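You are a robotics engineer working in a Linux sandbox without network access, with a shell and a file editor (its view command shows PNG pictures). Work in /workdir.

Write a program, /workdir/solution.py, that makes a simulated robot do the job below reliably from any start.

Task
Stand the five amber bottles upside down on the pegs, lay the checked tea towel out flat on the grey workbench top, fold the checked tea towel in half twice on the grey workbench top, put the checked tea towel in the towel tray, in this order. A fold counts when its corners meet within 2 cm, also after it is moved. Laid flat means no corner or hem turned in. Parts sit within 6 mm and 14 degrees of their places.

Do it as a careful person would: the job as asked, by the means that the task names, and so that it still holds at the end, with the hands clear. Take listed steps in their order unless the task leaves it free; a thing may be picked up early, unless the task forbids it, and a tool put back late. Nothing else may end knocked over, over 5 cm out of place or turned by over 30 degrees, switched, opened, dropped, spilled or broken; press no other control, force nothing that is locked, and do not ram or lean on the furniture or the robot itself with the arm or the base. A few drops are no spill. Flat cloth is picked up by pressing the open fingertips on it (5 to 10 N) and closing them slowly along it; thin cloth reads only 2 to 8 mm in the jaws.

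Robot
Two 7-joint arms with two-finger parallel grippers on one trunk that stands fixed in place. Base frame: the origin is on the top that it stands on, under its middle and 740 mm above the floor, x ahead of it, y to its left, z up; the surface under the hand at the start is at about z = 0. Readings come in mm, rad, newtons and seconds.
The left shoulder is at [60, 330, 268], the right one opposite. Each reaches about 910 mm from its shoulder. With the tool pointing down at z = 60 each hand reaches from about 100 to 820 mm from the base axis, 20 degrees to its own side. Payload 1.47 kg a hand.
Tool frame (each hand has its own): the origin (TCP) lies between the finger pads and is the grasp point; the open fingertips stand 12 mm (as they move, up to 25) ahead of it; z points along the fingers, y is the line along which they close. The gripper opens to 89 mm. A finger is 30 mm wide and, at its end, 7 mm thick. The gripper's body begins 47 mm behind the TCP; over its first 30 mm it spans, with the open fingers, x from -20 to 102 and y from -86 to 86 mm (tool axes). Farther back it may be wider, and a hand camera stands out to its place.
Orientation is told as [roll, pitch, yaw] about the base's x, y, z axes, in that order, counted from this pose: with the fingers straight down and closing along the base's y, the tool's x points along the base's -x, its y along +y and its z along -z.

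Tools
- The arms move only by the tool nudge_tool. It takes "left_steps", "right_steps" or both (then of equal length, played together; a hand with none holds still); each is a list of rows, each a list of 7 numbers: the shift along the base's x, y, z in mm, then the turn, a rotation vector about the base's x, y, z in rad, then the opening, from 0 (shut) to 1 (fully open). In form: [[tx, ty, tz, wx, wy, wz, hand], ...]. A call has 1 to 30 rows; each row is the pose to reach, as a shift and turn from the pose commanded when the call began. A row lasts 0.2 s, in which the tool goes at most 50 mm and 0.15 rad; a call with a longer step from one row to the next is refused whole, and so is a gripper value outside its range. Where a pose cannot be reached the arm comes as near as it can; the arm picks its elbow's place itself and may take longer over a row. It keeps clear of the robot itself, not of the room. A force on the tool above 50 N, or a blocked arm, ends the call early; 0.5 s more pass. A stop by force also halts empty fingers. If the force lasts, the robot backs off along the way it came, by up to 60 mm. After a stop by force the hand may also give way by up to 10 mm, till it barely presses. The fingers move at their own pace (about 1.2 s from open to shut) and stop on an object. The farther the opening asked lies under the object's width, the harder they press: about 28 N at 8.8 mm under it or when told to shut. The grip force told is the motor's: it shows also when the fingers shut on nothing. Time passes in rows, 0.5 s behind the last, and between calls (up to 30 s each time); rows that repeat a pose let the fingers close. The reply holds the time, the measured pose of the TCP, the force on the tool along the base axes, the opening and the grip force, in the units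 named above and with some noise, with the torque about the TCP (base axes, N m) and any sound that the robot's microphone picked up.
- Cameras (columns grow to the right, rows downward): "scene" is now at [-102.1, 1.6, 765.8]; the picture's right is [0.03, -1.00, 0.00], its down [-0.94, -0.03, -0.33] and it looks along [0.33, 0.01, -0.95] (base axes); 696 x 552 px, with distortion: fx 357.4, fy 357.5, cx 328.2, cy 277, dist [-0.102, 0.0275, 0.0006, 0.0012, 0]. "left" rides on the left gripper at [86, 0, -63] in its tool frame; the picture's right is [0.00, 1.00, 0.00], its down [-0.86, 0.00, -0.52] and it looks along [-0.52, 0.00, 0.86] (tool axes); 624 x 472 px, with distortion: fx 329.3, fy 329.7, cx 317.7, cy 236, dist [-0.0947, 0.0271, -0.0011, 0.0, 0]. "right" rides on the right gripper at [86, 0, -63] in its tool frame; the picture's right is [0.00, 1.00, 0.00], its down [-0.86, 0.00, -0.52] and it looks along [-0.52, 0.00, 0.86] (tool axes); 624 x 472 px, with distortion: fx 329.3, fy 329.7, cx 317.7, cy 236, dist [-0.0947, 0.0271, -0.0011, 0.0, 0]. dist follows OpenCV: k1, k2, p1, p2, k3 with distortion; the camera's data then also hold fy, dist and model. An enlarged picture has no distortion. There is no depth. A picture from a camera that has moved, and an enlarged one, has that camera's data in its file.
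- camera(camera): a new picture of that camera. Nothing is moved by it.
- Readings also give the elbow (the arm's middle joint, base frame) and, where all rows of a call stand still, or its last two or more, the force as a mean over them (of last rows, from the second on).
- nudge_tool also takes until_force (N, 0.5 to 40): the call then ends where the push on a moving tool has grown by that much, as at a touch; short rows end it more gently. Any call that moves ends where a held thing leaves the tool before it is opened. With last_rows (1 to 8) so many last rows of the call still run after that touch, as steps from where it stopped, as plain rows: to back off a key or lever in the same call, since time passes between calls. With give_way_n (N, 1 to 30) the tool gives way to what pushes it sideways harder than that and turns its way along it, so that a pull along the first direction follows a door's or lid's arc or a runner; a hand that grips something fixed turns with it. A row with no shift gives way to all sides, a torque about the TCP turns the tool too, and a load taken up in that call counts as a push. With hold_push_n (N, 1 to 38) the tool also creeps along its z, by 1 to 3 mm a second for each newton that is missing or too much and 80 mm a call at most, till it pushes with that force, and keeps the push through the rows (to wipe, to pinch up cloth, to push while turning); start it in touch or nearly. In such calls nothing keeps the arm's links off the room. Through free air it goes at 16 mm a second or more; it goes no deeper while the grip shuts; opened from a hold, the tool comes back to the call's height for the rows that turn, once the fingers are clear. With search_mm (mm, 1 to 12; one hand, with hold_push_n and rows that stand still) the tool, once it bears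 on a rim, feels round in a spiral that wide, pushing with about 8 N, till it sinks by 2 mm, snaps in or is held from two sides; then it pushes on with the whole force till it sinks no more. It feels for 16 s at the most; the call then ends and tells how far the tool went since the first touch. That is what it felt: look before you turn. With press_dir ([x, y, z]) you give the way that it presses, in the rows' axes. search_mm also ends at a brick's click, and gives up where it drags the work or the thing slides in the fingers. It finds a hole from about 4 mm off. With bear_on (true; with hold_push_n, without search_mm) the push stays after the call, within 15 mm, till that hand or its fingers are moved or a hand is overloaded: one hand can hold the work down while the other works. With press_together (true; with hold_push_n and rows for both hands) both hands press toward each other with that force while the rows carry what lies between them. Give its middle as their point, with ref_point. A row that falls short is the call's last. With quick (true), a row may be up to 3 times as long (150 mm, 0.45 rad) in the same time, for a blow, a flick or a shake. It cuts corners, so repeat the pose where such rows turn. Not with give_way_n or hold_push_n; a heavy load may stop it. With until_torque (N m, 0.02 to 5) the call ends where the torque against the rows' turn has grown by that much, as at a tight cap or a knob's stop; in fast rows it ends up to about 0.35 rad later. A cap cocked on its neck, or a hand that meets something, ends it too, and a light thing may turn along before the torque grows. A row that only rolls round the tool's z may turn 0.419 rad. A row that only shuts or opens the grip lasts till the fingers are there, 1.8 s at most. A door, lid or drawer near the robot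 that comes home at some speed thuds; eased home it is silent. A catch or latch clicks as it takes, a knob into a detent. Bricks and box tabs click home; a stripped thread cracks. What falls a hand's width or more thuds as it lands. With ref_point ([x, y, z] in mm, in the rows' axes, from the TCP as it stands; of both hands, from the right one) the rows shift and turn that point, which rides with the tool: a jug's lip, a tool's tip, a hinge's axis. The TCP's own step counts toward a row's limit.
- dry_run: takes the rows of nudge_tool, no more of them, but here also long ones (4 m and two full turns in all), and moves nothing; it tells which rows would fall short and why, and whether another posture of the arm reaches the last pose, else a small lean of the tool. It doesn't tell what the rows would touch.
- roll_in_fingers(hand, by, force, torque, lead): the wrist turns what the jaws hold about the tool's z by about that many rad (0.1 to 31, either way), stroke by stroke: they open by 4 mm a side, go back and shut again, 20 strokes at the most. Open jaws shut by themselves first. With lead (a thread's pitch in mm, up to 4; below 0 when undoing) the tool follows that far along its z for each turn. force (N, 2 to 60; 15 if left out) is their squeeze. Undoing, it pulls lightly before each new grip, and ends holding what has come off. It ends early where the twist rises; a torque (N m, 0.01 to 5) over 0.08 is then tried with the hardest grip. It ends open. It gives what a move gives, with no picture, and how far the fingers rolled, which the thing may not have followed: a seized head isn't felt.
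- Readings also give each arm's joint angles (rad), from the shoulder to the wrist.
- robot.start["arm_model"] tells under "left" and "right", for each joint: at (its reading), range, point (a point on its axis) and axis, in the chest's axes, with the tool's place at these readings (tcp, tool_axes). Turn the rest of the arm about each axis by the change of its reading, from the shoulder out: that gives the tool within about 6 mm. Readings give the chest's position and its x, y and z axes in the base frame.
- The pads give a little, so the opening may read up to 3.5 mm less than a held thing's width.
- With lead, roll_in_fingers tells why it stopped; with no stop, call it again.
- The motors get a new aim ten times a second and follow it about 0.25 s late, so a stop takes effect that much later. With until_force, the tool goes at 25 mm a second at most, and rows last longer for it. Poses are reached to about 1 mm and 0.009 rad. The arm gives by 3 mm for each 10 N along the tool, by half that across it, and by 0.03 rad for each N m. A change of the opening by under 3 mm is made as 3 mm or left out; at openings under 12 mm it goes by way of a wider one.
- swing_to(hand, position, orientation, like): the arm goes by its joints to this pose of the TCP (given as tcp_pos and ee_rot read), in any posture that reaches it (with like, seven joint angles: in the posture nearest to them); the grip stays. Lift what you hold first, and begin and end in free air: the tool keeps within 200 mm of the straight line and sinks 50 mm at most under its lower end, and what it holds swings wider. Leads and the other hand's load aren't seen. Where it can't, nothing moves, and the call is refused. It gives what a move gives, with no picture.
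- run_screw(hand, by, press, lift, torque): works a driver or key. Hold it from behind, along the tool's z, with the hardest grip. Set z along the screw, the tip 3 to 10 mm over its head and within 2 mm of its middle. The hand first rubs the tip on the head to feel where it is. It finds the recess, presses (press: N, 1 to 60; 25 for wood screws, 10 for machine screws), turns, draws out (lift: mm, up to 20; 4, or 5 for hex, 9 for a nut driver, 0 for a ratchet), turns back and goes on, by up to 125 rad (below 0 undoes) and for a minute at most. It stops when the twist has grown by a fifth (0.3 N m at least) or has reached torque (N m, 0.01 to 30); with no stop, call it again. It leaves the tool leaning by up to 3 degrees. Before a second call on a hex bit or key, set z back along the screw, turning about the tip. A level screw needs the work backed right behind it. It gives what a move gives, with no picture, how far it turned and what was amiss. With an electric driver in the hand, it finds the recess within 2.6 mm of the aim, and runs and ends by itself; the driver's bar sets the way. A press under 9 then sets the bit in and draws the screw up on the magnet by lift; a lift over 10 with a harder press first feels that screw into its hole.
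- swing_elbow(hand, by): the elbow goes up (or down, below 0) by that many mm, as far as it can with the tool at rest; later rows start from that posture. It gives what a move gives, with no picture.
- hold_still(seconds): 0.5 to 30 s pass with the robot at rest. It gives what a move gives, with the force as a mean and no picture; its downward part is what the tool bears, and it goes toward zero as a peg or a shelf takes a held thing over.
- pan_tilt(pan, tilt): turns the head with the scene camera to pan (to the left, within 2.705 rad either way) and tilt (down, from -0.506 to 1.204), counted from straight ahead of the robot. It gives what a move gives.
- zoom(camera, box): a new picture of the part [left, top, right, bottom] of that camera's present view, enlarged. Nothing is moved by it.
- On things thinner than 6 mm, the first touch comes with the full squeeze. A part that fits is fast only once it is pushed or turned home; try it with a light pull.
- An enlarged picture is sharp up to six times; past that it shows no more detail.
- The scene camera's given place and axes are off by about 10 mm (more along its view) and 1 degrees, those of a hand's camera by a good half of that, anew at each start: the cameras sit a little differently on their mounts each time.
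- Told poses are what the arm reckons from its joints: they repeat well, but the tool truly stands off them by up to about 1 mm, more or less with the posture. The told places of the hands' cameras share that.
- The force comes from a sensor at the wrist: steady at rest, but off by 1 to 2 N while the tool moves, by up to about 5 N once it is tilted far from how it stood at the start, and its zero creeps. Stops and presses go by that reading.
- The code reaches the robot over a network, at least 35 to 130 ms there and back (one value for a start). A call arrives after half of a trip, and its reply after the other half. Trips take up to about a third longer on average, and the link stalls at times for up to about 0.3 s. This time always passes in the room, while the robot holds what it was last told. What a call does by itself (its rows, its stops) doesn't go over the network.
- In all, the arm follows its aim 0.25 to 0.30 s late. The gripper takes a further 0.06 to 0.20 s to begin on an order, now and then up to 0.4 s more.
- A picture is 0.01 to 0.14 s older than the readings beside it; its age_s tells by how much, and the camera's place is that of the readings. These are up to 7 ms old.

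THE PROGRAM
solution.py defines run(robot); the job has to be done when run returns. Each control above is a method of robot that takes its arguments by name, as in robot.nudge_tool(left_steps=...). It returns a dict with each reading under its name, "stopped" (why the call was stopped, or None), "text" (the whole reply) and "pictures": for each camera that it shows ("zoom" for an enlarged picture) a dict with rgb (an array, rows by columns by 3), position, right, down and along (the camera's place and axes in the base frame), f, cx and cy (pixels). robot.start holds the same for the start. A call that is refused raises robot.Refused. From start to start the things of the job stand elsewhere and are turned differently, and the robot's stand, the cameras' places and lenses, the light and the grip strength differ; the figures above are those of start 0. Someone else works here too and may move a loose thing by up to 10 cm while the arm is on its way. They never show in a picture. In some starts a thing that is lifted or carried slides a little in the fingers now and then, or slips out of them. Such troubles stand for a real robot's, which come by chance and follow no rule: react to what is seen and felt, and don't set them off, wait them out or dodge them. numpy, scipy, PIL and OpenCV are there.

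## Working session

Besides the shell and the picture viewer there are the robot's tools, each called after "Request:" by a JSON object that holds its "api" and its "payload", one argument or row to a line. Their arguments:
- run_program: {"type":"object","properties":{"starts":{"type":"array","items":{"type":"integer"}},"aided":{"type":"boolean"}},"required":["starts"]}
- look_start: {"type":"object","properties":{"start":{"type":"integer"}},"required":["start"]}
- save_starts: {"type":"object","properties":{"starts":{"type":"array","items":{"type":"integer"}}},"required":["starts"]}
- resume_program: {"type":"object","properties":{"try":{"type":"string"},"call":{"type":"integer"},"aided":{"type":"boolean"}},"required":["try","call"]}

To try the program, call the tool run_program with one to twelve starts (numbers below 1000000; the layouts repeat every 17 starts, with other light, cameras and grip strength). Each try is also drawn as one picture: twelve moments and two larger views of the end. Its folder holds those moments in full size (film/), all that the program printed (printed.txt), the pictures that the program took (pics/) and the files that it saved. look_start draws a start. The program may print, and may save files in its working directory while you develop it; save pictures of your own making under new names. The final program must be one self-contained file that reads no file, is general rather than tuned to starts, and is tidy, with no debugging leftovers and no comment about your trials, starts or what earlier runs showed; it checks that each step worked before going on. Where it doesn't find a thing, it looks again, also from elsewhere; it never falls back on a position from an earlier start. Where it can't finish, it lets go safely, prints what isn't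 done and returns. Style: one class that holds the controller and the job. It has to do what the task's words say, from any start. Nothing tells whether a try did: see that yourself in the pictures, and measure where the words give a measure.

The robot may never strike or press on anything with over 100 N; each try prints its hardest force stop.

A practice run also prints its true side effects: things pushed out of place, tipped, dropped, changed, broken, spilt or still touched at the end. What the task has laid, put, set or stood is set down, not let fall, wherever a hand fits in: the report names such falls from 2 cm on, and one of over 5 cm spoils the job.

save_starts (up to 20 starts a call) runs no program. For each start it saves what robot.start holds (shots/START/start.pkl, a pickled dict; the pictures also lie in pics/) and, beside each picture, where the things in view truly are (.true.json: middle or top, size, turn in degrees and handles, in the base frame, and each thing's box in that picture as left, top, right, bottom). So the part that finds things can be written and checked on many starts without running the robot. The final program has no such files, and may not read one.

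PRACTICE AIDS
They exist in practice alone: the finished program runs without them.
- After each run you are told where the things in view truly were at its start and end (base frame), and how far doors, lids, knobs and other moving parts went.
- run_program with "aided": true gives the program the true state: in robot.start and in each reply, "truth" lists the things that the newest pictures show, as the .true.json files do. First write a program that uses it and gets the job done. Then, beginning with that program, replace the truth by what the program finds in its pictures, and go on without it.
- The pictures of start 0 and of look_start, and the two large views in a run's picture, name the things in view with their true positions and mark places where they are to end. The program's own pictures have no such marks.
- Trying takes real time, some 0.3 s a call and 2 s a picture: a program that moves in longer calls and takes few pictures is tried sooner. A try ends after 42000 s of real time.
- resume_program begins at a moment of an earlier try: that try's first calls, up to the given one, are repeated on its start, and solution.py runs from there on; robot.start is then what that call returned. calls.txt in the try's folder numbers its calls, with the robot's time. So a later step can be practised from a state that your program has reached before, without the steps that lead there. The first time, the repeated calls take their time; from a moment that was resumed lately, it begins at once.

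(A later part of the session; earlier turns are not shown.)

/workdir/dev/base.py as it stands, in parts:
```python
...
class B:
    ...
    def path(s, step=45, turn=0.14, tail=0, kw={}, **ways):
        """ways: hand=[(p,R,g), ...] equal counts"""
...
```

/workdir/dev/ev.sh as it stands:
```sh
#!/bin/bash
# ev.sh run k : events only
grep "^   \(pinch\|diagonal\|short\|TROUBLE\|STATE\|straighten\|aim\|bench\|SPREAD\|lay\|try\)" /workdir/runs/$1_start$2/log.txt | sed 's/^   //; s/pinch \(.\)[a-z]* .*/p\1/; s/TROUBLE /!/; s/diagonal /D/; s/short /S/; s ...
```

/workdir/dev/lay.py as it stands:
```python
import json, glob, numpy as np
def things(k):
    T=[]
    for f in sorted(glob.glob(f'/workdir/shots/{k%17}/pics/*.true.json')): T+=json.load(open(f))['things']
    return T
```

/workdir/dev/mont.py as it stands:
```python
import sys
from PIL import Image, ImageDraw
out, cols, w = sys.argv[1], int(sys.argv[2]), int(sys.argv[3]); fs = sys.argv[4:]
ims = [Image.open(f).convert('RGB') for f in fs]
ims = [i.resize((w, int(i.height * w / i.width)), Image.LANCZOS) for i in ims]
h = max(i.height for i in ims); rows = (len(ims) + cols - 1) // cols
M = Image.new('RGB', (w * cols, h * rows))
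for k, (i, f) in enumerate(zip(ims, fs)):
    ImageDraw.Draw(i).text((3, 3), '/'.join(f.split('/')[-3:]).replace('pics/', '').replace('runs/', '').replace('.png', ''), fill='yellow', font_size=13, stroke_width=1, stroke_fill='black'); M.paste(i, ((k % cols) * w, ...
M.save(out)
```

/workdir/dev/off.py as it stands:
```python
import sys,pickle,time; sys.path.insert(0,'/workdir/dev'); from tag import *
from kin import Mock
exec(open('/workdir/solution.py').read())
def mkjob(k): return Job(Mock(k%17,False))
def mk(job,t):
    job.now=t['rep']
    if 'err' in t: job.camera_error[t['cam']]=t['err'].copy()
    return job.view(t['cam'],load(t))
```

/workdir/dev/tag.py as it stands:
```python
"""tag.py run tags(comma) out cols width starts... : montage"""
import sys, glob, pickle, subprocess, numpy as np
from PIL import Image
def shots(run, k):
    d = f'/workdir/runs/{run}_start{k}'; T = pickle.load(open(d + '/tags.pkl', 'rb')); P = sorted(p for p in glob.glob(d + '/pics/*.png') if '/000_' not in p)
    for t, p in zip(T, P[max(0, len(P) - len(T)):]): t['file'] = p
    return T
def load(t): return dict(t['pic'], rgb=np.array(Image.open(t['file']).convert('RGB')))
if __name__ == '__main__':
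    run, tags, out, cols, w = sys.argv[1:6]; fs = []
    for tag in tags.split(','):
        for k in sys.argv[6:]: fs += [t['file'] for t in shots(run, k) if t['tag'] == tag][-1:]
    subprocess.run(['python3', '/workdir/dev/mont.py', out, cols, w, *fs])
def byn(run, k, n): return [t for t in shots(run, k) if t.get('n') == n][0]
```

Request:
{"api": "run_program", "payload": {
  "starts": [34,35,36,37,38,39,40,42,43,45,47,49],
  "aided": true
}}

```text
start 34: the program ran to its end; ended at 555 s after 309 calls; force stops 0; side effects: none; picture: runs/025_start34/film.png
truly, at the start (base frame, mm): draining rack middle [277.0, -320.0, 52.0], turned -101.0 degrees; amber bottle middle [452.0, -396.0, 27.0], turned 91.0 degrees; amber bottle middle [451.0, -341.0, 27.0], turned 91.0 degrees; amber bottle middle [450.0, -289.0, 27.0], turned 91.0 degrees; amber bottle middle [449.0, -237.0, 27.0], turned 91.0 degrees; amber bottle middle [448.0, -188.0, 27.0], turned 91.0 degrees; checked tea towel middle [263.0, 110.0, 23.0], its own corners [[270.0, -31.0, 1.0], [325.0, 90.0, 2.0], [213.0, 196.0, 16.0], [191.0, 89.0, 1.0]], 26% lying open; grey workbench top top [123.0, 28.0, 0.0], turned 90.0 degrees; towel tray top [328.0, 337.0, 4.0], turned 106.0 degrees; rinsing board middle [376.0, -292.0, 8.0], turned 91.0 degrees; towel tray middle [328.0, 337.0, 13.0], turned 106.0 degrees
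truly, at the end (base frame, mm): draining rack middle [277.0, -320.0, 52.0], turned -101.0 degrees; amber bottle middle [256.0, -423.0, 85.0], turned 51.0 degrees; amber bottle middle [267.0, -372.0, 85.0], turned 135.0 degrees; amber bottle middle [278.0, -321.0, 85.0], turned 114.0 degrees; amber bottle middle [285.0, -270.0, 85.0], turned 125.0 degrees; amber bottle middle [299.0, -218.0, 85.0], turned 113.0 degrees; checked tea towel middle [358.0, 351.0, 7.0], its own corners [[263.0, 437.0, 13.0], [253.0, 438.0, 7.0], [259.0, 439.0, 6.0], [267.0, 439.0, 5.0]], 27% lying open; grey workbench top top [123.0, 28.0, 0.0], turned 90.0 degrees; towel tray top [329.0, 338.0, 4.0], turned 106.0 degrees; rinsing board middle [376.0, -292.0, 8.0], turned 91.0 degrees; towel tray middle [329.0, 338.0, 13.0], turned 106.0 degrees
done

start 35: the program ran to its end; ended at 835 s after 441 calls; force stops 0; side effects: none; picture: runs/025_start35/film.png
truly, at the start (base frame, mm): draining rack middle [242.0, -357.0, 49.0], turned -90.0 degrees; amber bottle middle [463.0, -487.0, 27.0], turned 91.0 degrees; amber bottle middle [462.0, -432.0, 27.0], turned 91.0 degrees; amber bottle middle [461.0, -380.0, 27.0], turned 91.0 degrees; amber bottle middle [460.0, -328.0, 27.0], turned 91.0 degrees; amber bottle middle [459.0, -279.0, 27.0], turned 91.0 degrees; checked tea towel middle [263.0, 8.0, 21.0], its own corners [[270.0, -131.0, 1.0], [324.0, -11.0, 2.0], [210.0, 95.0, 1.0], [187.0, -40.0, 6.0]], 25% lying open; grey workbench top top [123.0, -72.0, 0.0], turned 90.0 degrees; towel tray top [302.0, 237.0, 4.0], turned 82.0 degrees; rinsing board middle [387.0, -383.0, 8.0], turned 91.0 degrees
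truly, at the end (base frame, mm): draining rack middle [242.0, -357.0, 49.0], turned -90.0 degrees; amber bottle middle [231.0, -252.0, 82.0], turned 102.0 degrees; amber bottle middle [232.0, -305.0, 81.0], turned 92.0 degrees; amber bottle middle [231.0, -357.0, 81.0], turned 85.0 degrees; amber bottle middle [231.0, -408.0, 81.0], turned 73.0 degrees; amber bottle middle [231.0, -459.0, 81.0], turned 43.0 degrees; checked tea towel middle [360.0, -32.0, 3.0], its own corners [[514.0, -148.0, 7.0], [501.0, -142.0, 13.0], [194.0, -124.0, 1.0], [200.0, -142.0, 1.0]], 51% lying open; grey workbench top top [123.0, -72.0, 0.0], turned 90.0 degrees; towel tray top [302.0, 237.0, 4.0], turned 82.0 degrees; rinsing board middle [387.0, -383.0, 8.0], turned 91.0 degrees; towel tray middle [302.0, 237.0, 13.0], turned 82.0 degrees
stopped, as the towel is not folded and in the tray
not done: spreading, folding and stowing the towel

start 36: the program ran to its end; ended at 898 s after 430 calls; force stops 0; side effects: tea towel is still touched; picture: runs/025_start36/film.png
truly, at the start (base frame, mm): draining rack middle [308.0, -229.0, 52.0], turned -98.0 degrees; amber bottle middle [415.0, -405.0, 27.0], turned 82.0 degrees; amber bottle middle [423.0, -351.0, 27.0], turned 82.0 degrees; amber bottle middle [431.0, -300.0, 27.0], turned 82.0 degrees; amber bottle middle [438.0, -248.0, 27.0], turned 82.0 degrees; amber bottle middle [445.0, -200.0, 27.0], turned 82.0 degrees; checked tea towel middle [261.0, 110.0, 19.0], its own corners [[270.0, -32.0, 1.0], [325.0, 89.0, 2.0], [211.0, 198.0, 1.0], [190.0, 63.0, 1.0]], 27% lying open; grey workbench top top [123.0, 28.0, 0.0], turned 90.0 degrees; towel tray top [347.0, 373.0, 4.0], turned 94.0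 degrees; rinsing board middle [357.0, -290.0, 8.0], turned 82.0 degrees; towel tray middle [347.0, 373.0, 13.0], turned 94.0 degrees
truly, at the end (base frame, mm): draining rack middle [308.0, -229.0, 52.0], turned -98.0 degrees; amber bottle middle [294.0, -333.0, 85.0], turned 44.0 degrees; amber bottle middle [301.0, -282.0, 85.0], turned 17.0 degrees; amber bottle middle [308.0, -229.0, 85.0], turned 46.0 degrees; amber bottle middle [315.0, -177.0, 85.0], turned 60.0 degrees; amber bottle middle [324.0, -126.0, 85.0], turned 107.0 degrees; checked tea towel middle [547.0, 355.0, -149.0], its own corners [[516.0, 189.0, -103.0], [573.0, 413.0, -400.0], [535.0, 300.0, -293.0], [507.0, 369.0, 57.0]], 11% lying open; grey workbench top top [123.0, 28.0, 0.0], turned 90.0 degrees; towel tray top [348.0, 410.0, 4.0], turned 90.0 degrees; towel tray middle [348.0, 410.0, 13.0], turned 90.0 degrees; rinsing board middle [357.0, -290.0, 8.0], turned 82.0 degrees
trying again, as the towel slipped out
w("scene", self.call("zoom", camera="scene", box=[int(value) for value in box])["pictures"]["zoom"])
                              ~~~~~~~~~^^^^^^^^^^^^^^^^^^^^^^^^^^^^^^^^^^^^^^^^^^^^^^^^^^^^^^^^^^^
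  File "solution.py", line 1648, in _dev_call
    if t - BEGAN > 60 * MINUTES: raise TimeoutError('dev limit')
                                 ^^^^^^^^^^^^^^^^^^^^^^^^^^^^^^^
TimeoutError: dev limit

start 37: the program ran to its end; ended at 847 s after 419 calls; force stops 0; side effects: none; picture: runs/025_start37/film.png
truly, at the start (base frame, mm): draining rack middle [264.0, -240.0, 52.0], turned 164.0 degrees; amber bottle middle [453.0, -377.0, 27.0], turned 87.0 degrees; amber bottle middle [456.0, -322.0, 27.0], turned 87.0 degrees; amber bottle middle [459.0, -270.0, 27.0], turned 87.0 degrees; amber bottle middle [462.0, -218.0, 27.0], turned 87.0 degrees; amber bottle middle [465.0, -169.0, 27.0], turned 87.0 degrees; checked tea towel middle [261.0, 110.0, 19.0], its own corners [[270.0, -32.0, 1.0], [325.0, 89.0, 2.0], [210.0, 199.0, 1.0], [190.0, 66.0, 1.0]], 27% lying open; grey workbench top top [123.0, 28.0, 0.0], turned 90.0 degrees; towel tray top [324.0, 399.0, 4.0], turned 91.0 degrees; rinsing board middle [385.0, -267.0, 8.0], turned 87.0 degrees; towel tray middle [324.0, 399.0, 13.0], turned 91.0 degrees
truly, at the end (base frame, mm): draining rack middle [264.0, -240.0, 51.0], turned 164.0 degrees; amber bottle middle [163.0, -212.0, 85.0], turned 123.0 degrees; amber bottle middle [215.0, -227.0, 85.0], turned 122.0 degrees; amber bottle middle [262.0, -242.0, 85.0], turned 122.0 degrees; amber bottle middle [313.0, -256.0, 85.0], turned 112.0 degrees; amber bottle middle [362.0, -269.0, 85.0], turned 91.0 degrees; checked tea towel middle [358.0, 406.0, 8.0], its own corners [[282.0, 507.0, 5.0], [311.0, 493.0, 5.0], [296.0, 518.0, 11.0], [277.0, 511.0, 14.0]], 27% lying open; grey workbench top top [123.0, 28.0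, 0.0], turned 90.0 degrees; towel tray top [324.0, 399.0, 4.0], turned 91.0 degrees; rinsing board middle [385.0, -267.0, 8.0], turned 87.0 degrees; towel tray middle [324.0, 399.0, 13.0], turned 91.0 degrees
stopped, as the towel is not folded and in the tray
not done: spreading, folding and stowing the towel

start 38: the program ran to its end; ended at 856 s after 406 calls; force stops 2, the hardest at 63 N; side effects: tea towel is still touched; picture: runs/025_start38/film.png
truly, at the start (base frame, mm): draining rack middle [242.0, -185.0, 52.0], turned -79.0 degrees; amber bottle middle [372.0, -376.0, 27.0], turned 81.0 degrees; amber bottle middle [381.0, -322.0, 27.0], turned 81.0 degrees; amber bottle middle [389.0, -270.0, 27.0], turned 81.0 degrees; amber bottle middle [398.0, -219.0, 27.0], turned 81.0 degrees; amber bottle middle [405.0, -171.0, 27.0], turned 81.0 degrees; checked tea towel middle [261.0, 110.0, 19.0], its own corners [[270.0, -32.0, 1.0], [325.0, 89.0, 2.0], [211.0, 198.0, 1.0], [188.0, 65.0, 2.0]], 27% lying open; grey workbench top top [123.0, 28.0, 0.0], turned 90.0 degrees; towel tray top [313.0, 382.0, 4.0], turned 101.0 degrees; rinsing board middle [316.0, -260.0, 8.0], turned 81.0 degrees; towel tray middle [313.0, 382.0, 13.0], turned 101.0 degrees
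truly, at the end (base frame, mm): draining rack middle [241.0, -185.0, 52.0], turned -79.0 degrees; amber bottle middle [253.0, -288.0, 86.0], turned 122.0 degrees; amber bottle middle [244.0, -239.0, 86.0], turned 127.0 degrees; amber bottle middle [237.0, -190.0, 86.0], turned 71.0 degrees; amber bottle middle [233.0, -134.0, 85.0], turned 77.0 degrees; amber bottle middle [218.0, -89.0, 86.0], turned 167.0 degrees; checked tea towel middle [185.0, 156.0, 230.0], its own corners [[210.0, -92.0, 304.0], [164.0, 253.0, 92.0], [188.0, 390.0, 297.0], [194.0, 64.0, 101.0]], 19% lying open; grey workbench top top [123.0, 28.0, 0.0], turned 90.0 degrees; towel tray top [310.0, 417.0, 4.0], turned 90.0 degrees; towel tray middle [310.0, 417.0, 13.0], turned 90.0 degrees; rinsing board middle [316.0, -259.0, 8.0], turned 81.0 degrees
trying again, as stopped in row 21 (right hand): the force on the tool passed its limit at 50 N (the readings are from after the stop); the commanded pose is now the measured one
trying again, as stopped in row 23 (right hand): the force on the tool passed its limit at 63 N (the readings are from after the stop); the commanded pose is now the measured one
^^^^^^^^^^^^^^^^
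  File "solution.py", line 560, in rows
    stopped = self.call("nudge_tool", **steps, **(options or {}))["stopped"]
              ~~~~~~~~~^^^^^^^^^^^^^^^^^^^^^^^^^^^^^^^^^^^^^^^^^^
  File "solution.py", line 1648, in _dev_call
    if t - BEGAN > 60 * MINUTES: raise TimeoutError('dev limit')
                                 ^^^^^^^^^^^^^^^^^^^^^^^^^^^^^^^
TimeoutError: dev limit

start 39: the program ran to its end; ended at 888 s after 433 calls; force stops 0; side effects: tea towel is still touched; picture: runs/025_start39/film.png
truly, at the start (base frame, mm): draining rack middle [228.0, -278.0, 52.0], turned 76.0 degrees; amber bottle middle [409.0, -381.0, 27.0], turned 88.0 degrees; amber bottle middle [411.0, -326.0, 27.0], turned 88.0 degrees; amber bottle middle [413.0, -274.0, 27.0], turned 88.0 degrees; amber bottle middle [414.0, -222.0, 27.0], turned 88.0 degrees; amber bottle middle [416.0, -173.0, 27.0], turned 88.0 degrees; checked tea towel middle [261.0, 110.0, 19.0], its own corners [[270.0, -32.0, 1.0], [325.0, 89.0, 2.0], [210.0, 199.0, 1.0], [190.0, 66.0, 1.0]], 27% lying open; grey workbench top top [123.0, 28.0, 0.0], turned 90.0 degrees; towel tray top [348.0, 367.0, 4.0], turned 87.0 degrees; rinsing board middle [339.0, -273.0, 8.0], turned 88.0 degrees; towel tray middle [348.0, 367.0, 13.0], turned 87.0 degrees
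truly, at the end (base frame, mm): draining rack middle [228.0, -278.0, 52.0], turned 77.0 degrees; amber bottle middle [252.0, -177.0, 85.0], turned 117.0 degrees; amber bottle middle [241.0, -225.0, 85.0], turned 46.0 degrees; amber bottle middle [229.0, -279.0, 85.0], turned 46.0 degrees; amber bottle middle [216.0, -329.0, 85.0], turned 45.0 degrees; amber bottle middle [203.0, -379.0, 85.0], turned 35.0 degrees; checked tea towel middle [327.0, 52.0, 4.0], its own corners [[103.0, 210.0, 13.0], [533.0, 191.0, 36.0], [535.0, -108.0, 45.0], [101.0, -99.0, 1.0]], 98% lying open; grey workbench top top [123.0, 28.0, 0.0], turned 90.0 degrees; towel tray top [348.0, 367.0, 4.0], turned 87.0 degrees; towel tray middle [348.0, 367.0, 13.0], turned 87.0 degrees; rinsing board middle [339.0, -273.0, 8.0], turned 88.0 degrees
trying again, as no trailing corner was caught
^^^^^^^^^^^^^^^^
  File "solution.py", line 560, in rows
    stopped = self.call("nudge_tool", **steps, **(options or {}))["stopped"]
              ~~~~~~~~~^^^^^^^^^^^^^^^^^^^^^^^^^^^^^^^^^^^^^^^^^^
  File "solution.py", line 1648, in _dev_call
    if t - BEGAN > 60 * MINUTES: raise TimeoutError('dev limit')
                                 ^^^^^^^^^^^^^^^^^^^^^^^^^^^^^^^
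TimeoutError: dev limit

start 40: the program ran to its end; ended at 980 s after 512 calls; force stops 0; side effects: towel tray tipped; towel tray was pushed out of place; tea towel is still touched; towel tray was dropped, not set down; picture: runs/025_start40/film.png
truly, at the start (base frame, mm): draining rack middle [248.0, -208.0, 52.0], turned 81.0 degrees; amber bottle middle [425.0, -388.0, 27.0], turned 88.0 degrees; amber bottle middle [427.0, -333.0, 27.0], turned 88.0 degrees; amber bottle middle [429.0, -281.0, 27.0], turned 88.0 degrees; amber bottle middle [431.0, -229.0, 27.0], turned 88.0 degrees; amber bottle middle [433.0, -180.0, 27.0], turned 88.0 degrees; checked tea towel middle [265.0, 106.0, 23.0], its own corners [[269.0, -32.0, 1.0], [325.0, 91.0, 2.0], [207.0, 201.0, 16.0], [185.0, 74.0, 1.0]], 22% lying open; grey workbench top top [123.0, 28.0, 0.0], turned 90.0 degrees; towel tray top [311.0, 337.0, 4.0], turned 99.0 degrees; rinsing board middle [355.0, -279.0, 8.0], turned 88.0 degrees; towel tray middle [311.0, 337.0, 13.0], turned 99.0 degrees
truly, at the end (base frame, mm): draining rack middle [248.0, -208.0, 52.0], turned 81.0 degrees; amber bottle middle [232.0, -311.0, 85.0], turned 87.0 degrees; amber bottle middle [239.0, -260.0, 85.0], turned 122.0 degrees; amber bottle middle [246.0, -209.0, 85.0], turned 130.0 degrees; amber bottle middle [255.0, -157.0, 85.0], turned 140.0 degrees; amber bottle middle [265.0, -104.0, 85.0], turned 138.0 degrees; checked tea towel middle [206.0, 116.0, 264.0], its own corners [[160.0, 102.0, 200.0], [188.0, 337.0, 297.0], [191.0, 190.0, 111.0], [213.0, -61.0, 305.0]], 20% lying open; grey workbench top top [123.0, 28.0, 0.0], turned 90.0 degrees; rinsing board middle [355.0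, -279.0, 8.0], turned 88.0 degrees
trying again, as a pose was out of reach
trying again, as no trailing corner was caught
^^^^^^^^^^^^^^^^
  File "solution.py", line 560, in rows
    stopped = self.call("nudge_tool", **steps, **(options or {}))["stopped"]
              ~~~~~~~~~^^^^^^^^^^^^^^^^^^^^^^^^^^^^^^^^^^^^^^^^^^
  File "solution.py", line 1648, in _dev_call
    if t - BEGAN > 60 * MINUTES: raise TimeoutError('dev limit')
                                 ^^^^^^^^^^^^^^^^^^^^^^^^^^^^^^^
TimeoutError: dev limit

start 42: the program ran to its end; ended at 667 s after 376 calls; force stops 0; side effects: none; picture: runs/025_start42/film.png
truly, at the start (base frame, mm): draining rack middle [240.0, -384.0, 50.0], turned -96.0 degrees; amber bottle middle [453.0, -493.0, 27.0], turned 91.0 degrees; amber bottle middle [452.0, -438.0, 27.0], turned 91.0 degrees; amber bottle middle [451.0, -386.0, 27.0], turned 91.0 degrees; amber bottle middle [450.0, -334.0, 27.0], turned 91.0 degrees; amber bottle middle [449.0, -285.0, 27.0], turned 91.0 degrees; checked tea towel middle [261.0, 10.0, 19.0], its own corners [[270.0, -132.0, 1.0], [325.0, -11.0, 2.0], [210.0, 99.0, 1.0], [189.0, -33.0, 1.0]], 27% lying open; grey workbench top top [123.0, -72.0, 0.0], turned 90.0 degrees; towel tray top [307.0, 286.0, 4.0], turned 85.0 degrees; rinsing board middle [377.0, -389.0, 8.0], turned 91.0 degrees; painted t-shirt middle [160.0, -656.0, 32.0], its own corners (two of the hem, then the upper outer ends) [[239.0, -652.0, 1.0], [167.0, -660.0, 1.0], [111.0, -558.0, 1.0], [215.0, -733.0, 1.0]], the middle of its top edge [76.0, -634.0, 5.0], 21% lying open
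truly, at the end (base frame, mm): draining rack middle [239.0, -384.0, 50.0], turned -96.0 degrees; amber bottle middle [221.0, -486.0, 81.0], turned 34.0 degrees; amber bottle middle [225.0, -436.0, 82.0], turned 88.0 degrees; amber bottle middle [231.0, -385.0, 83.0], turned 99.0 degrees; amber bottle middle [235.0, -333.0, 84.0], turned 132.0 degrees; amber bottle middle [241.0, -282.0, 85.0], turned 117.0 degrees; checked tea towel middle [339.0, 286.0, 8.0], its own corners [[262.0, 189.0, 5.0], [256.0, 173.0, 7.0], [252.0, 177.0, 7.0], [271.0, 187.0, 11.0]], 27% lying open; grey workbench top top [123.0, -72.0, 0.0], turned 90.0 degrees; towel tray top [307.0, 286.0, 4.0], turned 85.0 degrees; rinsing board middle [377.0, -389.0, 8.0], turned 91.0 degrees; towel tray middle [307.0, 286.0, 13.0], turned 85.0 degrees
trying again, as the towel's edge was missed
done

start 43: the program ran to its end; ended at 843 s after 424 calls; force stops 0; side effects: tea towel is still touched; picture: runs/025_start43/film.png
truly, at the start (base frame, mm): draining rack middle [281.0, -339.0, 52.0], turned 104.0 degrees; amber bottle middle [456.0, -404.0, 27.0], turned 94.0 degrees; amber bottle middle [452.0, -349.0, 27.0], turned 94.0 degrees; amber bottle middle [448.0, -297.0, 27.0], turned 94.0 degrees; amber bottle middle [444.0, -245.0, 27.0], turned 94.0 degrees; amber bottle middle [441.0, -196.0, 27.0], turned 94.0 degrees; checked tea towel middle [261.0, 110.0, 19.0], its own corners [[270.0, -32.0, 1.0], [325.0, 89.0, 2.0], [210.0, 199.0, 1.0], [190.0, 66.0, 1.0]], 27% lying open; grey workbench top top [123.0, 28.0, 0.0], turned 90.0 degrees; towel tray top [347.0, 418.0, 4.0], turned 92.0 degrees; rinsing board middle [374.0, -304.0, 8.0], turned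 94.0 degrees; towel tray middle [347.0, 418.0, 13.0], turned 92.0 degrees; painted t-shirt middle [160.0, -556.0, 32.0], its own corners (two of the hem, then the upper outer ends) [[239.0, -552.0, 1.0], [167.0, -560.0, 1.0], [111.0, -458.0, 1.0], [215.0, -633.0, 1.0]], the middle of its top edge [76.0, -534.0, 5.0], 21% lying open
truly, at the end (base frame, mm): draining rack middle [280.0, -339.0, 52.0], turned 104.0 degrees; amber bottle middle [304.0, -439.0, 85.0], turned 55.0 degrees; amber bottle middle [292.0, -391.0, 85.0], turned 127.0 degrees; amber bottle middle [281.0, -339.0, 85.0], turned 141.0 degrees; amber bottle middle [267.0, -290.0, 85.0], turned 170.0 degrees; amber bottle middle [256.0, -237.0, 85.0], turned 136.0 degrees; checked tea towel middle [497.0, 95.0, 8.0], its own corners [[470.0, -103.0, 1.0], [308.0, 136.0, 15.0], [495.0, 326.0, 53.0], [570.0, 63.0, -51.0]], 45% lying open; grey workbench top top [123.0, 28.0, 0.0], turned 90.0 degrees; towel tray top [347.0, 418.0, 4.0], turned 92.0 degrees; towel tray middle [347.0, 418.0, 13.0], turned 92.0 degrees; rinsing board middle [374.0, -304.0, 8.0], turned 94.0 degrees
^^^^^^^^^^^^^^^^
  File "solution.py", line 560, in rows
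    stopped = self.call("nudge_tool", **steps, **(options or {}))["stopped"]
              ~~~~~~~~~^^^^^^^^^^^^^^^^^^^^^^^^^^^^^^^^^^^^^^^^^^
  File "solution.py", line 1648, in _dev_call
    if t - BEGAN > 60 * MINUTES: raise TimeoutError('dev limit')
                                 ^^^^^^^^^^^^^^^^^^^^^^^^^^^^^^^
TimeoutError: dev limit

start 45: the program ran to its end; ended at 389 s after 266 calls; force stops 0; side effects: dr bottle0 broken; picture: runs/025_start45/film.png
truly, at the start (base frame, mm): draining rack middle [240.0, -349.0, 52.0], turned 56.0 degrees; amber bottle middle [411.0, -487.0, 27.0], turned 78.0 degrees; amber bottle middle [422.0, -433.0, 27.0], turned 78.0 degrees; amber bottle middle [432.0, -382.0, 27.0], turned 78.0 degrees; amber bottle middle [443.0, -331.0, 27.0], turned 78.0 degrees; amber bottle middle [453.0, -283.0, 27.0], turned 78.0 degrees; checked tea towel middle [261.0, 10.0, 19.0], its own corners [[270.0, -132.0, 1.0], [325.0, -11.0, 2.0], [210.0, 98.0, 1.0], [189.0, -33.0, 1.0]], 27% lying open; grey workbench top top [123.0, -72.0, 0.0], turned 90.0 degrees; towel tray top [309.0, 267.0, 4.0], turned 91.0 degrees; rinsing board middle [360.0, -369.0, 8.0], turned 78.0 degrees
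truly, at the end (base frame, mm): draining rack middle [240.0, -349.0, 52.0], turned 56.0 degrees; amber bottle middle [9009.0, -9954.0, -60720.0], turned -167.0 degrees; amber bottle middle [182.0, -436.0, 85.0], turned 48.0 degrees; amber bottle middle [211.0, -392.0, 85.0], turned 99.0 degrees; amber bottle middle [241.0, -349.0, 85.0], turned 101.0 degrees; amber bottle middle [270.0, -307.0, 85.0], turned 86.0 degrees; checked tea towel middle [261.0, 10.0, 19.0], its own corners [[270.0, -132.0, 1.0], [325.0, -11.0, 2.0], [210.0, 98.0, 1.0], [189.0, -33.0, 1.0]], 27% lying open; grey workbench top top [123.0, -72.0, 0.0], turned 90.0 degrees; towel tray top [309.0, 267.0, 4.0], turned 91.0 degrees; rinsing board middle [360.0, -369.0, 8.0], turned 78.0 degrees; towel tray middle [309.0, 267.0, 13.0], turned 91.0 degrees
trying again, as no lying bottle was found
trying again, as no lying bottle was found
trying again, as no lying bottle was found
trying again, as no lying bottle was found
trying again, as no lying bottle was found
trying again, as no lying bottle was found
stopped, as 1 bottles are not on their pegs
not done: standing the bottles on the pegs; spreading, folding and stowing the towel

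start 47: the program ran to its end; ended at 781 s after 470 calls; force stops 0; side effects: none; picture: runs/025_start47/film.png
truly, at the start (base frame, mm): draining rack middle [227.0, -244.0, 52.0], turned -95.0 degrees; amber bottle middle [378.0, -404.0, 27.0], turned 82.0 degrees; amber bottle middle [386.0, -350.0, 27.0], turned 82.0 degrees; amber bottle middle [393.0, -298.0, 27.0], turned 82.0 degrees; amber bottle middle [401.0, -247.0, 27.0], turned 82.0 degrees; amber bottle middle [407.0, -198.0, 27.0], turned 82.0 degrees; checked tea towel middle [261.0, 110.0, 19.0], its own corners [[270.0, -32.0, 1.0], [325.0, 89.0, 2.0], [210.0, 199.0, 1.0], [190.0, 66.0, 1.0]], 27% lying open; grey workbench top top [123.0, 28.0, 0.0], turned 90.0 degrees; towel tray top [345.0, 426.0, 4.0], turned 91.0 degrees; rinsing board middle [320.0, -289.0, 8.0], turned 82.0 degrees; towel tray middle [345.0, 426.0, 13.0], turned 91.0 degrees
truly, at the end (base frame, mm): draining rack middle [227.0, -244.0, 52.0], turned -94.0 degrees; amber bottle middle [232.0, -192.0, 85.0], turned 131.0 degrees; amber bottle middle [226.0, -245.0, 85.0], turned 41.0 degrees; amber bottle middle [222.0, -295.0, 85.0], turned 64.0 degrees; amber bottle middle [219.0, -347.0, 85.0], turned 47.0 degrees; amber bottle middle [235.0, -141.0, 85.0], turned 69.0 degrees; checked tea towel middle [315.0, 125.0, 1.0], its own corners [[111.0, -51.0, 1.0], [556.0, -2.0, 4.0], [522.0, 308.0, 5.0], [71.0, 254.0, 1.0]], 99% lying open; grey workbench top top [123.0, 28.0, 0.0], turned 90.0 degrees; towel tray top [345.0, 426.0, 4.0], turned 91.0 degrees; towel tray middle [345.0, 426.0, 13.0], turned 91.0 degrees; rinsing board middle [320.0, -289.0, 8.0], turned 82.0 degrees
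trying again, as the pegs were not found
trying again, as it found no way there; nothing moved
trying again, as it found no way there; nothing moved
trying again, as it found no way there; nothing moved
trying again, as it found no way there; nothing moved
trying again, as it found no way there; nothing moved
trying again, as it found no way there; nothing moved
trying again, as it found no way there; nothing moved
trying again, as it found no way there; nothing moved
stopped, as the towel is not folded and in the tray
not done: spreading, folding and stowing the towel

start 49: the program ran to its end; ended at 301 s after 212 calls; force stops 0; side effects: none; picture: runs/025_start49/film.png
truly, at the start (base frame, mm): draining rack middle [237.0, -182.0, 52.0], turned 78.0 degrees; amber bottle middle [440.0, -367.0, 27.0], turned 100.0 degrees; amber bottle middle [431.0, -313.0, 27.0], turned 100.0 degrees; amber bottle middle [422.0, -261.0, 27.0], turned 100.0 degrees; amber bottle middle [414.0, -210.0, 27.0], turned 100.0 degrees; amber bottle middle [405.0, -162.0, 27.0], turned 100.0 degrees; checked tea towel middle [261.0, 110.0, 19.0], its own corners [[270.0, -32.0, 1.0], [325.0, 89.0, 2.0], [210.0, 199.0, 1.0], [190.0, 66.0, 1.0]], 27% lying open; grey workbench top top [123.0, 28.0, 0.0], turned 90.0 degrees; towel tray top [361.0, 438.0, 4.0], turned 88.0 degrees; rinsing board middle [350.0, -275.0, 8.0], turned 100.0 degrees; towel tray middle [361.0, 438.0, 13.0], turned 88.0 degrees
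truly, at the end (base frame, mm): draining rack middle [237.0, -182.0, 52.0], turned 77.0 degrees; amber bottle middle [212.0, -284.0, 85.0], turned 97.0 degrees; amber bottle middle [225.0, -233.0, 85.0], turned 117.0 degrees; amber bottle middle [236.0, -183.0, 85.0], turned 129.0 degrees; amber bottle middle [248.0, -133.0, 85.0], turned 142.0 degrees; amber bottle middle [342.0, -171.0, 26.0], turned 99.0 degrees; checked tea towel middle [261.0, 110.0, 19.0], its own corners [[270.0, -32.0, 1.0], [325.0, 89.0, 2.0], [210.0, 199.0, 1.0], [190.0, 66.0, 1.0]], 27% lying open; grey workbench top top [123.0, 28.0, 0.0], turned 90.0 degrees; towel tray top [361.0, 438.0, 4.0], turned 88.0 degrees; rinsing board middle [350.0, -275.0, 8.0], turned 100.0 degrees; towel tray middle [361.0, 438.0, 13.0], turned 88.0 degrees
stopped, as 1 bottles are not on their pegs
not done: standing the bottles on the pegs; spreading, folding and stowing the towel
```

```bash
cd /workdir && for k in 34 35 36 37 38 39 40 42 43 45 47 49; do echo "== $k $(grep '^   bias' runs/025_start$k/log.txt)"; dev/ev.sh 025 $k; done
```

```text
== 34    bias 1
bench 535.6 (np.float64(-144 pr pl D440 lay [0.5, 9.0] pr S246 =1 =2 =3 aim [336.0, 334.95] -8 =4 =5 
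== 35    bias 1
bench 535.6 (np.float64(-219 pr pr pr pl D469 lay [0.75, 0.61] pl S264 =1 =2 =3 aim [333.03, 331.25] 12 =4 =0 pl pr D330 pl D466 lay [1.3, 2.33] pr S206 =1 =1 =2 =0 
== 36    bias 4
bench 535.6 (np.float64(-89. pr pr pl D480 lay [0.4, 0.62] pr D445 lay [0.5, 9.0] pr S256 =0 pr pl D493 lay [0.75, 9.0] pr S261 =1 =1 =2 =0 pr pl D307 pr D503 lay [3.69, 0.91] pl !the towel slipped out =0 pr pl D407 lay [0.17, 9.0] pr D472 lay [0.16, 2.34] 
== 37    bias 4
bench 535.6 (np.float64(-115 pr pl D426 lay [0.84, 9.0] pr S190 =0 pr pl D485 lay [0.87, 9.0] pr S223 =1 =2 =0 pr pl D301 pr D497 lay [0.43, 0.7] pr S215 =1 =2 =3 aim [334.04, 338.44] -10 =4 =0 
== 38    bias 1
bench 530.6 (np.float64(-43. pr pr pr pl D455 lay [0.58, 0.8] pr D482 lay [2.67, 0.56] pl S226 !stopped in row 21 (right ha =0 pr pl D455 lay [0.89, 9.0] pr D489 lay [9.0, 0.26] pl D468 lay [1.27, 0.17] pl S224 !stopped in row 23 (right ha =0 pr pl D320 pr D518 lay [9, 9] pl D487 lay [9, 9] pr D506 lay [9, 9] pl D499 
== 39    bias 1
bench 534.6 (np.float64(-126 pr pl D425 lay [1.07, 2.9] pr D482 lay [1.3, 1.23] pl S215 =1 =2 =3 aim [329.14, 331.73] 5 =0 pr !no trailing corner was caug =0 pr pl D248 pr D498 lay [3.05, 0.75] pl D465 lay [5.28, 0.6] pl S223 =1 =1 =1 
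== 40    bias 1
bench 535.6 (np.float64(-67. pr pl D444 lay [0.51, 9.0] pr S245 =1 =2 =3 aim [337.03, 337.03] -14 =4 =0 pl !a pose was out of reach =0 pl !no trailing corner was caug =0 pr pl D424 lay [9, 9] pr D461 lay [9.0, 2.77] pl S183 =0 pr pl D415 
== 42    bias 1
straighten bench 536.6 (np.float64(-240 pr pr pl D495 lay [0.37, 0.53] pr S248 =1 !the towel's edge was missed =1 =1 =1 =2 =3 aim [336.99, 329.02] 7 =4 =5 
== 43    bias 4
bench 536.6 (np.float64(-150 pr pl D371 lay [6.39, 9.0] pr D415 lay [9.0, 1.79] pl S176 =0 pr pl D456 lay [9.0, 3.09] pl S176 =0 pr pl D455 lay [9.0, 2.07] pl S190 =0 pr pl D381 lay [9, 9] pr D407 lay [2.6, 9.0] pr D407 lay [1.85, 9.0] pr S185 =0 pr pl D455 lay [1.38, 9.0] pr 
== 45    bias 1
!no lying bottle was found !no lying bottle was found !no lying bottle was found !no lying bottle was found !no lying bottle was found !no lying bottle was found 
== 47    bias 4
!the pegs were not found bench 536.6 (np.float64(85.8 pr pl D409 lay [1.98, 9.0] pr D484 lay [2.1, 0.43] pl S253 =0 pr !it found no way there; noth =0 pr !it found no way there; noth =0 pr !it found no way there; noth =0 pr !it found no way there; noth =0 pr !it found no way there; noth =0 pr !it found no way there; noth =0 pr !it found no way there; noth =0 pr !it found no way there; noth =0 
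== 49    bias 1
```

```bash
cd /workdir && grep -n "^   \(plan\|held\|close\|filled\|TROUBLE\|order\|rack\|SOUND\)" runs/025_start45/log.txt | cut -c1-130 | head -70
```

```text
29:   rack True [241.06, -348.53, 93.73, 0.96, -0.02, 0.02] [0.75, 0.91, 1.0]
31:   filled []
40:   order [0, 1, 2, 3, 4] [1.0, 16.0, 16.0, 16.0, 16.0]
41:   order [4, 3, 2, 1, 0] [1.0, 16.0, 16.0, 16.0, 13.0]
42:   order [0, 1, 2, 3, 4] [16.0, 16.0, 16.0, 16.0, 1.0]
43:   order [4, 3, 2, 1, 0] [16.0, 16.0, 16.0, 16.0, 1.0]
51:   plan 0 -0.7 [36.0, 133.13]
66:   SOUND crash
75:   rack False [240.29, -349.56, 93.66, 0.96, -0.0, -0.0] [1.0, 1.0, 1.0]
76:   filled []
107:   order [0, 1, 2, 3, 4] [16, 16, 16, 16]
108:   order [4, 3, 2, 1, 0] [16.0, 16.0, 16.0, 12.0]
109:   order [0, 1, 2, 3, 4] [16, 16, 16, 16]
110:   order [4, 3, 2, 1, 0] [16, 16, 16, 16]
118:   plan 0 16 [31.0, 133.05]
126:   held [-0.76, 0.44, -0.01, -1.24, 0.01] 1.0
129:   close [0.37, 0.99, 0.14, 0.0, 0.0, 0.0] 1.0
130:   held [-0.71, 0.38, -0.01, -1.42, 0.01] 1.0
145:   rack False [240.43, -349.57, 93.96, 0.97, -0.0, -0.01] [1.0, 1.0, 1.0]
146:   filled [0]
153:   plan 1 16 [31.0, 187.55]
161:   held [-1.59, 1.66, -0.02, 0.26, -0.0] 1.0
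164:   close [-0.01, 0.06, 0.08, 0.0, 0.0, 0.0] 1.0
165:   held [-1.49, 1.52, -0.02, -0.02, -0.0] 0.96
180:   rack False [240.09, -349.65, 93.46, 0.97, 0.0, -0.0] [0.97, 1.0, 1.0]
181:   filled [0, 1]
187:   plan 2 16 [31.0, 179.77]
195:   held [-0.79, 1.48, -0.0, -0.21, -0.01] 1.0
198:   close [-0.09, 0.26, 0.73, 0.0, 0.0, 0.0] 1.0
199:   held [-1.09, 1.75, -0.01, 0.05, -0.0] 1.0
214:   rack False [240.35, -349.83, 93.62, 0.97, -0.0, 0.0] [1.0, 1.0, 1.0]
215:   filled [0, 1, 2]
220:   plan 3 16 [31.0, -179.75]
229:   held [-1.36, 1.57, -0.01, -0.54, 0.01] 1.0
232:   close [-0.08, 0.52, 0.82, 0.0, 0.0, 0.0] 1.0
233:   held [-0.45, -2.74, 0.02, 0.84, -0.01] 0.96
248:   rack False [242.83, -351.69, 92.74, 0.99, 0.0, 0.01] [1.0, 1.0, 1.0]
249:   filled [0, 1, 2, 3]
264:   TROUBLE no lying bottle was found
280:   TROUBLE no lying bottle was found
296:   TROUBLE no lying bottle was found
312:   TROUBLE no lying bottle was found
328:   TROUBLE no lying bottle was found
344:   TROUBLE no lying bottle was found
```

```bash
cd /workdir && cat runs/025_start45/printed.txt | head -20; ls runs/025_start45; cat dev/pn.py dev/vt.py | head -40
```

```text
trying again, as no lying bottle was found
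trying again, as no lying bottle was found
trying again, as no lying bottle was found
trying again, as no lying bottle was found
trying again, as no lying bottle was found
trying again, as no lying bottle was found
stopped, as 1 bottles are not on their pegs
not done: standing the bottles on the pegs; spreading, folding and stowing the towel
calls.txt
film
film.png
log.txt
pics
printed.txt
solution.py
tags.pkl
"""pn.py run out cols width k:n,n ... : montage by call number"""
import sys, subprocess; sys.path.insert(0,'/workdir/dev')
from tag import *
run,out,cols,w=sys.argv[1:5]; fs=[]
for a in sys.argv[5:]:
    k,ns=a.split(':'); T=shots(run,k)
    for n in ns.split(','): fs+=[t['file'] for t in T if str(t.get('n'))==n or t['tag']==n]
subprocess.run(['python3','/workdir/dev/mont.py',out,cols,w,*fs])
exec(open('/workdir/dev/off.py').read())
from lay import things
Job.log=lambda s,*a: print('    ',*[np.round(x,1).tolist() if isinstance(x,np.ndarray) else x for x in a])
for k in map(int,sys.argv[2:]):
    j=mkjob(k); T=shots(sys.argv[1],k); print('==',k,[t['tag'] for t in T])
    v=mk(j,[t for t in T if t['tag'] in('scene','bench')][0]); j.head=v; j.grey=usual_grey(plan_view(v)[300:1100,280:500]); j.edge=bench_edge(plan_view(v),j.grey)
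    t=[t for t in things(k) if 'rack' in t['name']][0]; j.rack=np.array([*t['centre'][:2],94,np.radians(t['yaw']),0,0]); j.filled=list(range(5))
    j.tray=fit_tray(v,j.grey); j.lane=YC[k%17]; j.bounds=(j.lane-170,j.lane+170); j.park=lambda *a:None
    for t in T:
        j.zoom=lambda p:mk(j,t); j.truth=t['truth']; tag=t['tag']
        if tag in('heap','tip','laid'):
            j.now=t['rep']; t0=time.time(); c={'heap':lambda:j.loose_corner('right',[]),'tip':lambda:j.trailing_corner('left',[]),'laid':lambda:j.flap_corner('left',[])}[tag]()
            print(tag,len(c),c and min(c,key=lambda c:c[0]),round(time.time()-t0,1))
        if tag in('rough','flat','fold1','fold2','tray'):
            tw=j.see_towel(); print(tag, tw and j.towel_state(tw,5))
```

```bash
cd /workdir && sed -n 44,74p runs/025_start45/log.txt | cut -c1-260; python3 - <<'E'
import sys; sys.path.insert(0,'dev')
from tag import *
T=shots('025',45)
for t in T:
    if 38<t['n']<62: print(t['n'],t['tag'],t['cam'],[ (np.round(x['centre']).tolist()) for x in t['truth'] if 'bottle' in x['name']])
E
```

```text
#30 pick_bottle swing t=42.2 r20  r[377.6, -478.9, 239.7][-0.002, -0.003, 2.934] F[-0.1, -0.2, 0.1] w88.8 q[-0.44, -0.41, 0.0, 2.4, 0.0, 1.15, -0.23]
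#31 pick_bottle nudge t=44.0 r9  r[378.2, -479.7, 120.9][-0.001, 0.631, 2.93] F[-0.2, -0.2, 0.3] w50.0 q[0.02, -0.46, -0.52, 3.1, 0.26, -0.17, -0.58]
#32 pick_bottle camer t=44.0 r2  
   bottle [390.46, -372.91, -0.21, 0.53] 26.5 0.53
   bottle [368.97, -477.26, -0.21, 0.27] 26.5 0.45
   bottle [401.07, -322.4, -0.21, 0.81] 26.5 1.66
   bottle [381.08, -422.95, -0.22, 1.1] 26.5 1.25
   plan 0 -0.7 [36.0, 133.13]
#33 straddle nudge t=46.1 r9  r[378.9, -479.4, 90.3][-0.001, 0.631, 2.93] F[-0.3, -0.2, -0.1] w42.2 q[0.44, -0.34, -0.98, 3.1, 0.14, -0.37, -0.54]
#34 raise_elbow swing t=47.4 r5  r[379.2, -479.7, 90.1][0.0, 0.63, 2.93] F[-0.1, -0.2, 0.3] w42.2 q[0.24, -0.25, -0.92, 3.09, -0.26, -0.37, -0.24]
#35 straddle nudge t=50.2 r15  r[380.4, -479.1, 45.2][0.002, 0.626, 2.934] F[-0.5, -0.4, 0.3] w42.2 q[1.45, -0.31, -2.04, 3.06, 0.0, -0.63, -0.49]
#36 pick_bottle nudge t=51.5 r9  r[380.2, -479.1, 45.2][0.003, 0.626, 2.936] F[-0.2, -0.7, 0.4] w35.9 q[1.45, -0.31, -2.04, 3.06, 0.0, -0.63, -0.49]
#37 raise_elbow swing t=52.6 r10  r[380.2, -479.0, 45.2][0.003, 0.626, 2.936] F[-1.0, 0.0, 1.6] w35.9 q[1.66, -0.23, -2.3, 3.05, -0.18, -0.64, -0.32]
#38 rise nudge t=55.5 r20  r[379.8, -479.0, 249.4][0.004, 0.002, 2.927] F[0.0, -0.1, -0.6] w35.9 q[0.75, 0.57, -1.64, 1.91, -2.56, -1.32, 2.3]
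#39 thread_bottle nudge t=58.4 r17  r[208.8, -451.1, 251.4][-0.071, -0.832, 2.421] F[0.2, 0.0, -0.2] w35.9 q[-0.49, 0.26, -0.3, 2.08, -3.06, -1.65, 3.06]
#40 stand_bottle nudge t=59.3 r5  r[209.0, -451.0, 251.2][-0.071, -0.832, 2.421] F[0.1, 0.0, -0.4] w35.9 q[-0.49, 0.26, -0.3, 2.08, -3.06, -1.65, 3.05]
#41 lay_back nudge t=66.0 r35  r[309.7, -467.5, 250.1][0.276, 0.197, 0.148] F[-0.1, -0.1, -0.4] w35.9 q[-0.58, 0.15, 0.0, 1.9, -3.06, -1.41, -0.72]
#42 lay_back nudge t=70.4 r24  r[371.2, -476.4, 250.6][-0.014, -0.051, 2.531] F[-0.1, -0.1, -0.5] w35.9 q[-0.02, 0.13, -0.48, 1.85, -3.06, -1.23, -3.06]
#43 lay_back nudge t=77.2 r46  r[376.4, -477.8, 131.7][0.229, -0.262, -0.888] F[0.0, -0.2, -0.2] w35.9 q[-0.05, -0.06, -0.52, 2.37, -2.92, -0.51, 0.1]
#44 lay_back nudge t=79.4 r18 stopped in row 8 (right hand): the force on the tool changed by as much as was asked; the commanded pose now lies on the row's line, as far along as t r[378.5, -480.3, 109.7][0.41, -0.093, -1.543] F[-0.3, -0.3, -0.4] w35.9 q[-0.13
#45 lay_back nudge t=81.0 r11  r[378.1, -480.2, 109.6][0.412, -0.092, -1.543] F[-0.5, 0.0, 0.0] w42.2 q[-0.13, -0.06, -0.53, 2.48, -2.68, -0.37, 0.45]
#46 rise nudge t=84.9 r19  r[377.6, -480.4, 250.2][-0.002, 0.0, -1.526] F[-0.1, 0.2, 0.0] w42.2 q[-2.39, -0.55, 1.51, 1.9, -2.57, -1.32, 0.48]
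   SOUND crash
#47 stand_bottle nudge t=86.5 r13  r[377.6, -480.4, 250.0][-0.002, 0.0, -1.526] F[-0.1, -0.2, 0.1] w88.8 q[-2.39, -0.56, 1.51, 1.91, -2.57, -1.32, 0.48]
#48 survey_rack swing t=91.2 r20  r[254.9, -350.9, 255.1][0.501, -0.131, 1.803] F[0.0, 0.1, 0.0] w88.8 q[-0.12, -0.51, 0.04, 2.42, -0.02, 1.74, 1.22]
#49 survey_rack nudge t=92.2 r6  r[255.3, -350.6, 255.0][0.499, -0.131, 1.803] F[0.1, -0.2, 0.0] w88.8 q[-0.12, -0.51, 0.04, 2.42, -0.02, 1.74, 1.22]
#50 survey_rack camer t=92.2 r2  
#51 survey_rack nudge t=95.0 r12  r[256.0, -350.8, 254.5][0.068, -0.51, 3.016] F[0.0, 0.2, -0.2] w88.8 q[0.13, -0.52, -0.15, 2.42, -0.08, 1.74, 0.13]
#52 survey_rack camer t=95.0 r2  
#53 survey_rack nudge t=97.7 r12  r[254.9, -351.4, 255.7][-0.471, -0.227, -1.998] F[0.0, 0.1, 0.0] w88.8 q[0.4, -0.55, -0.39, 2.42, -0.14, 1.77, -0.96]
#54 survey_rack camer t=97.7 r2  
50 survey_rack right [[9009.0, -9954.0, -60720.0], [422.0, -433.0, 27.0], [432.0, -382.0, 27.0], [443.0, -331.0, 27.0], [453.0, -283.0, 27.0]]
52 survey_rack right [[9009.0, -9954.0, -60720.0], [422.0, -433.0, 27.0], [432.0, -382.0, 27.0], [443.0, -331.0, 27.0], [453.0, -283.0, 27.0]]
54 survey_rack right [[9009.0, -9954.0, -60720.0], [422.0, -433.0, 27.0], [432.0, -382.0, 27.0], [443.0, -331.0, 27.0], [453.0, -283.0, 27.0]]
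56 find_bottles scene [[9009.0, -9954.0, -60720.0], [422.0, -433.0, 27.0], [432.0, -382.0, 27.0], [443.0, -331.0, 27.0], [453.0, -283.0, 27.0]]
58 find_bottles right [[9009.0, -9954.0, -60720.0], [422.0, -433.0, 27.0], [432.0, -382.0, 27.0], [443.0, -331.0, 27.0], [453.0, -283.0, 27.0]]
60 find_bottles right [[9009.0, -9954.0, -60720.0], [422.0, -433.0, 27.0], [432.0, -382.0, 27.0], [443.0, -331.0, 27.0], [453.0, -283.0, 27.0]]
```

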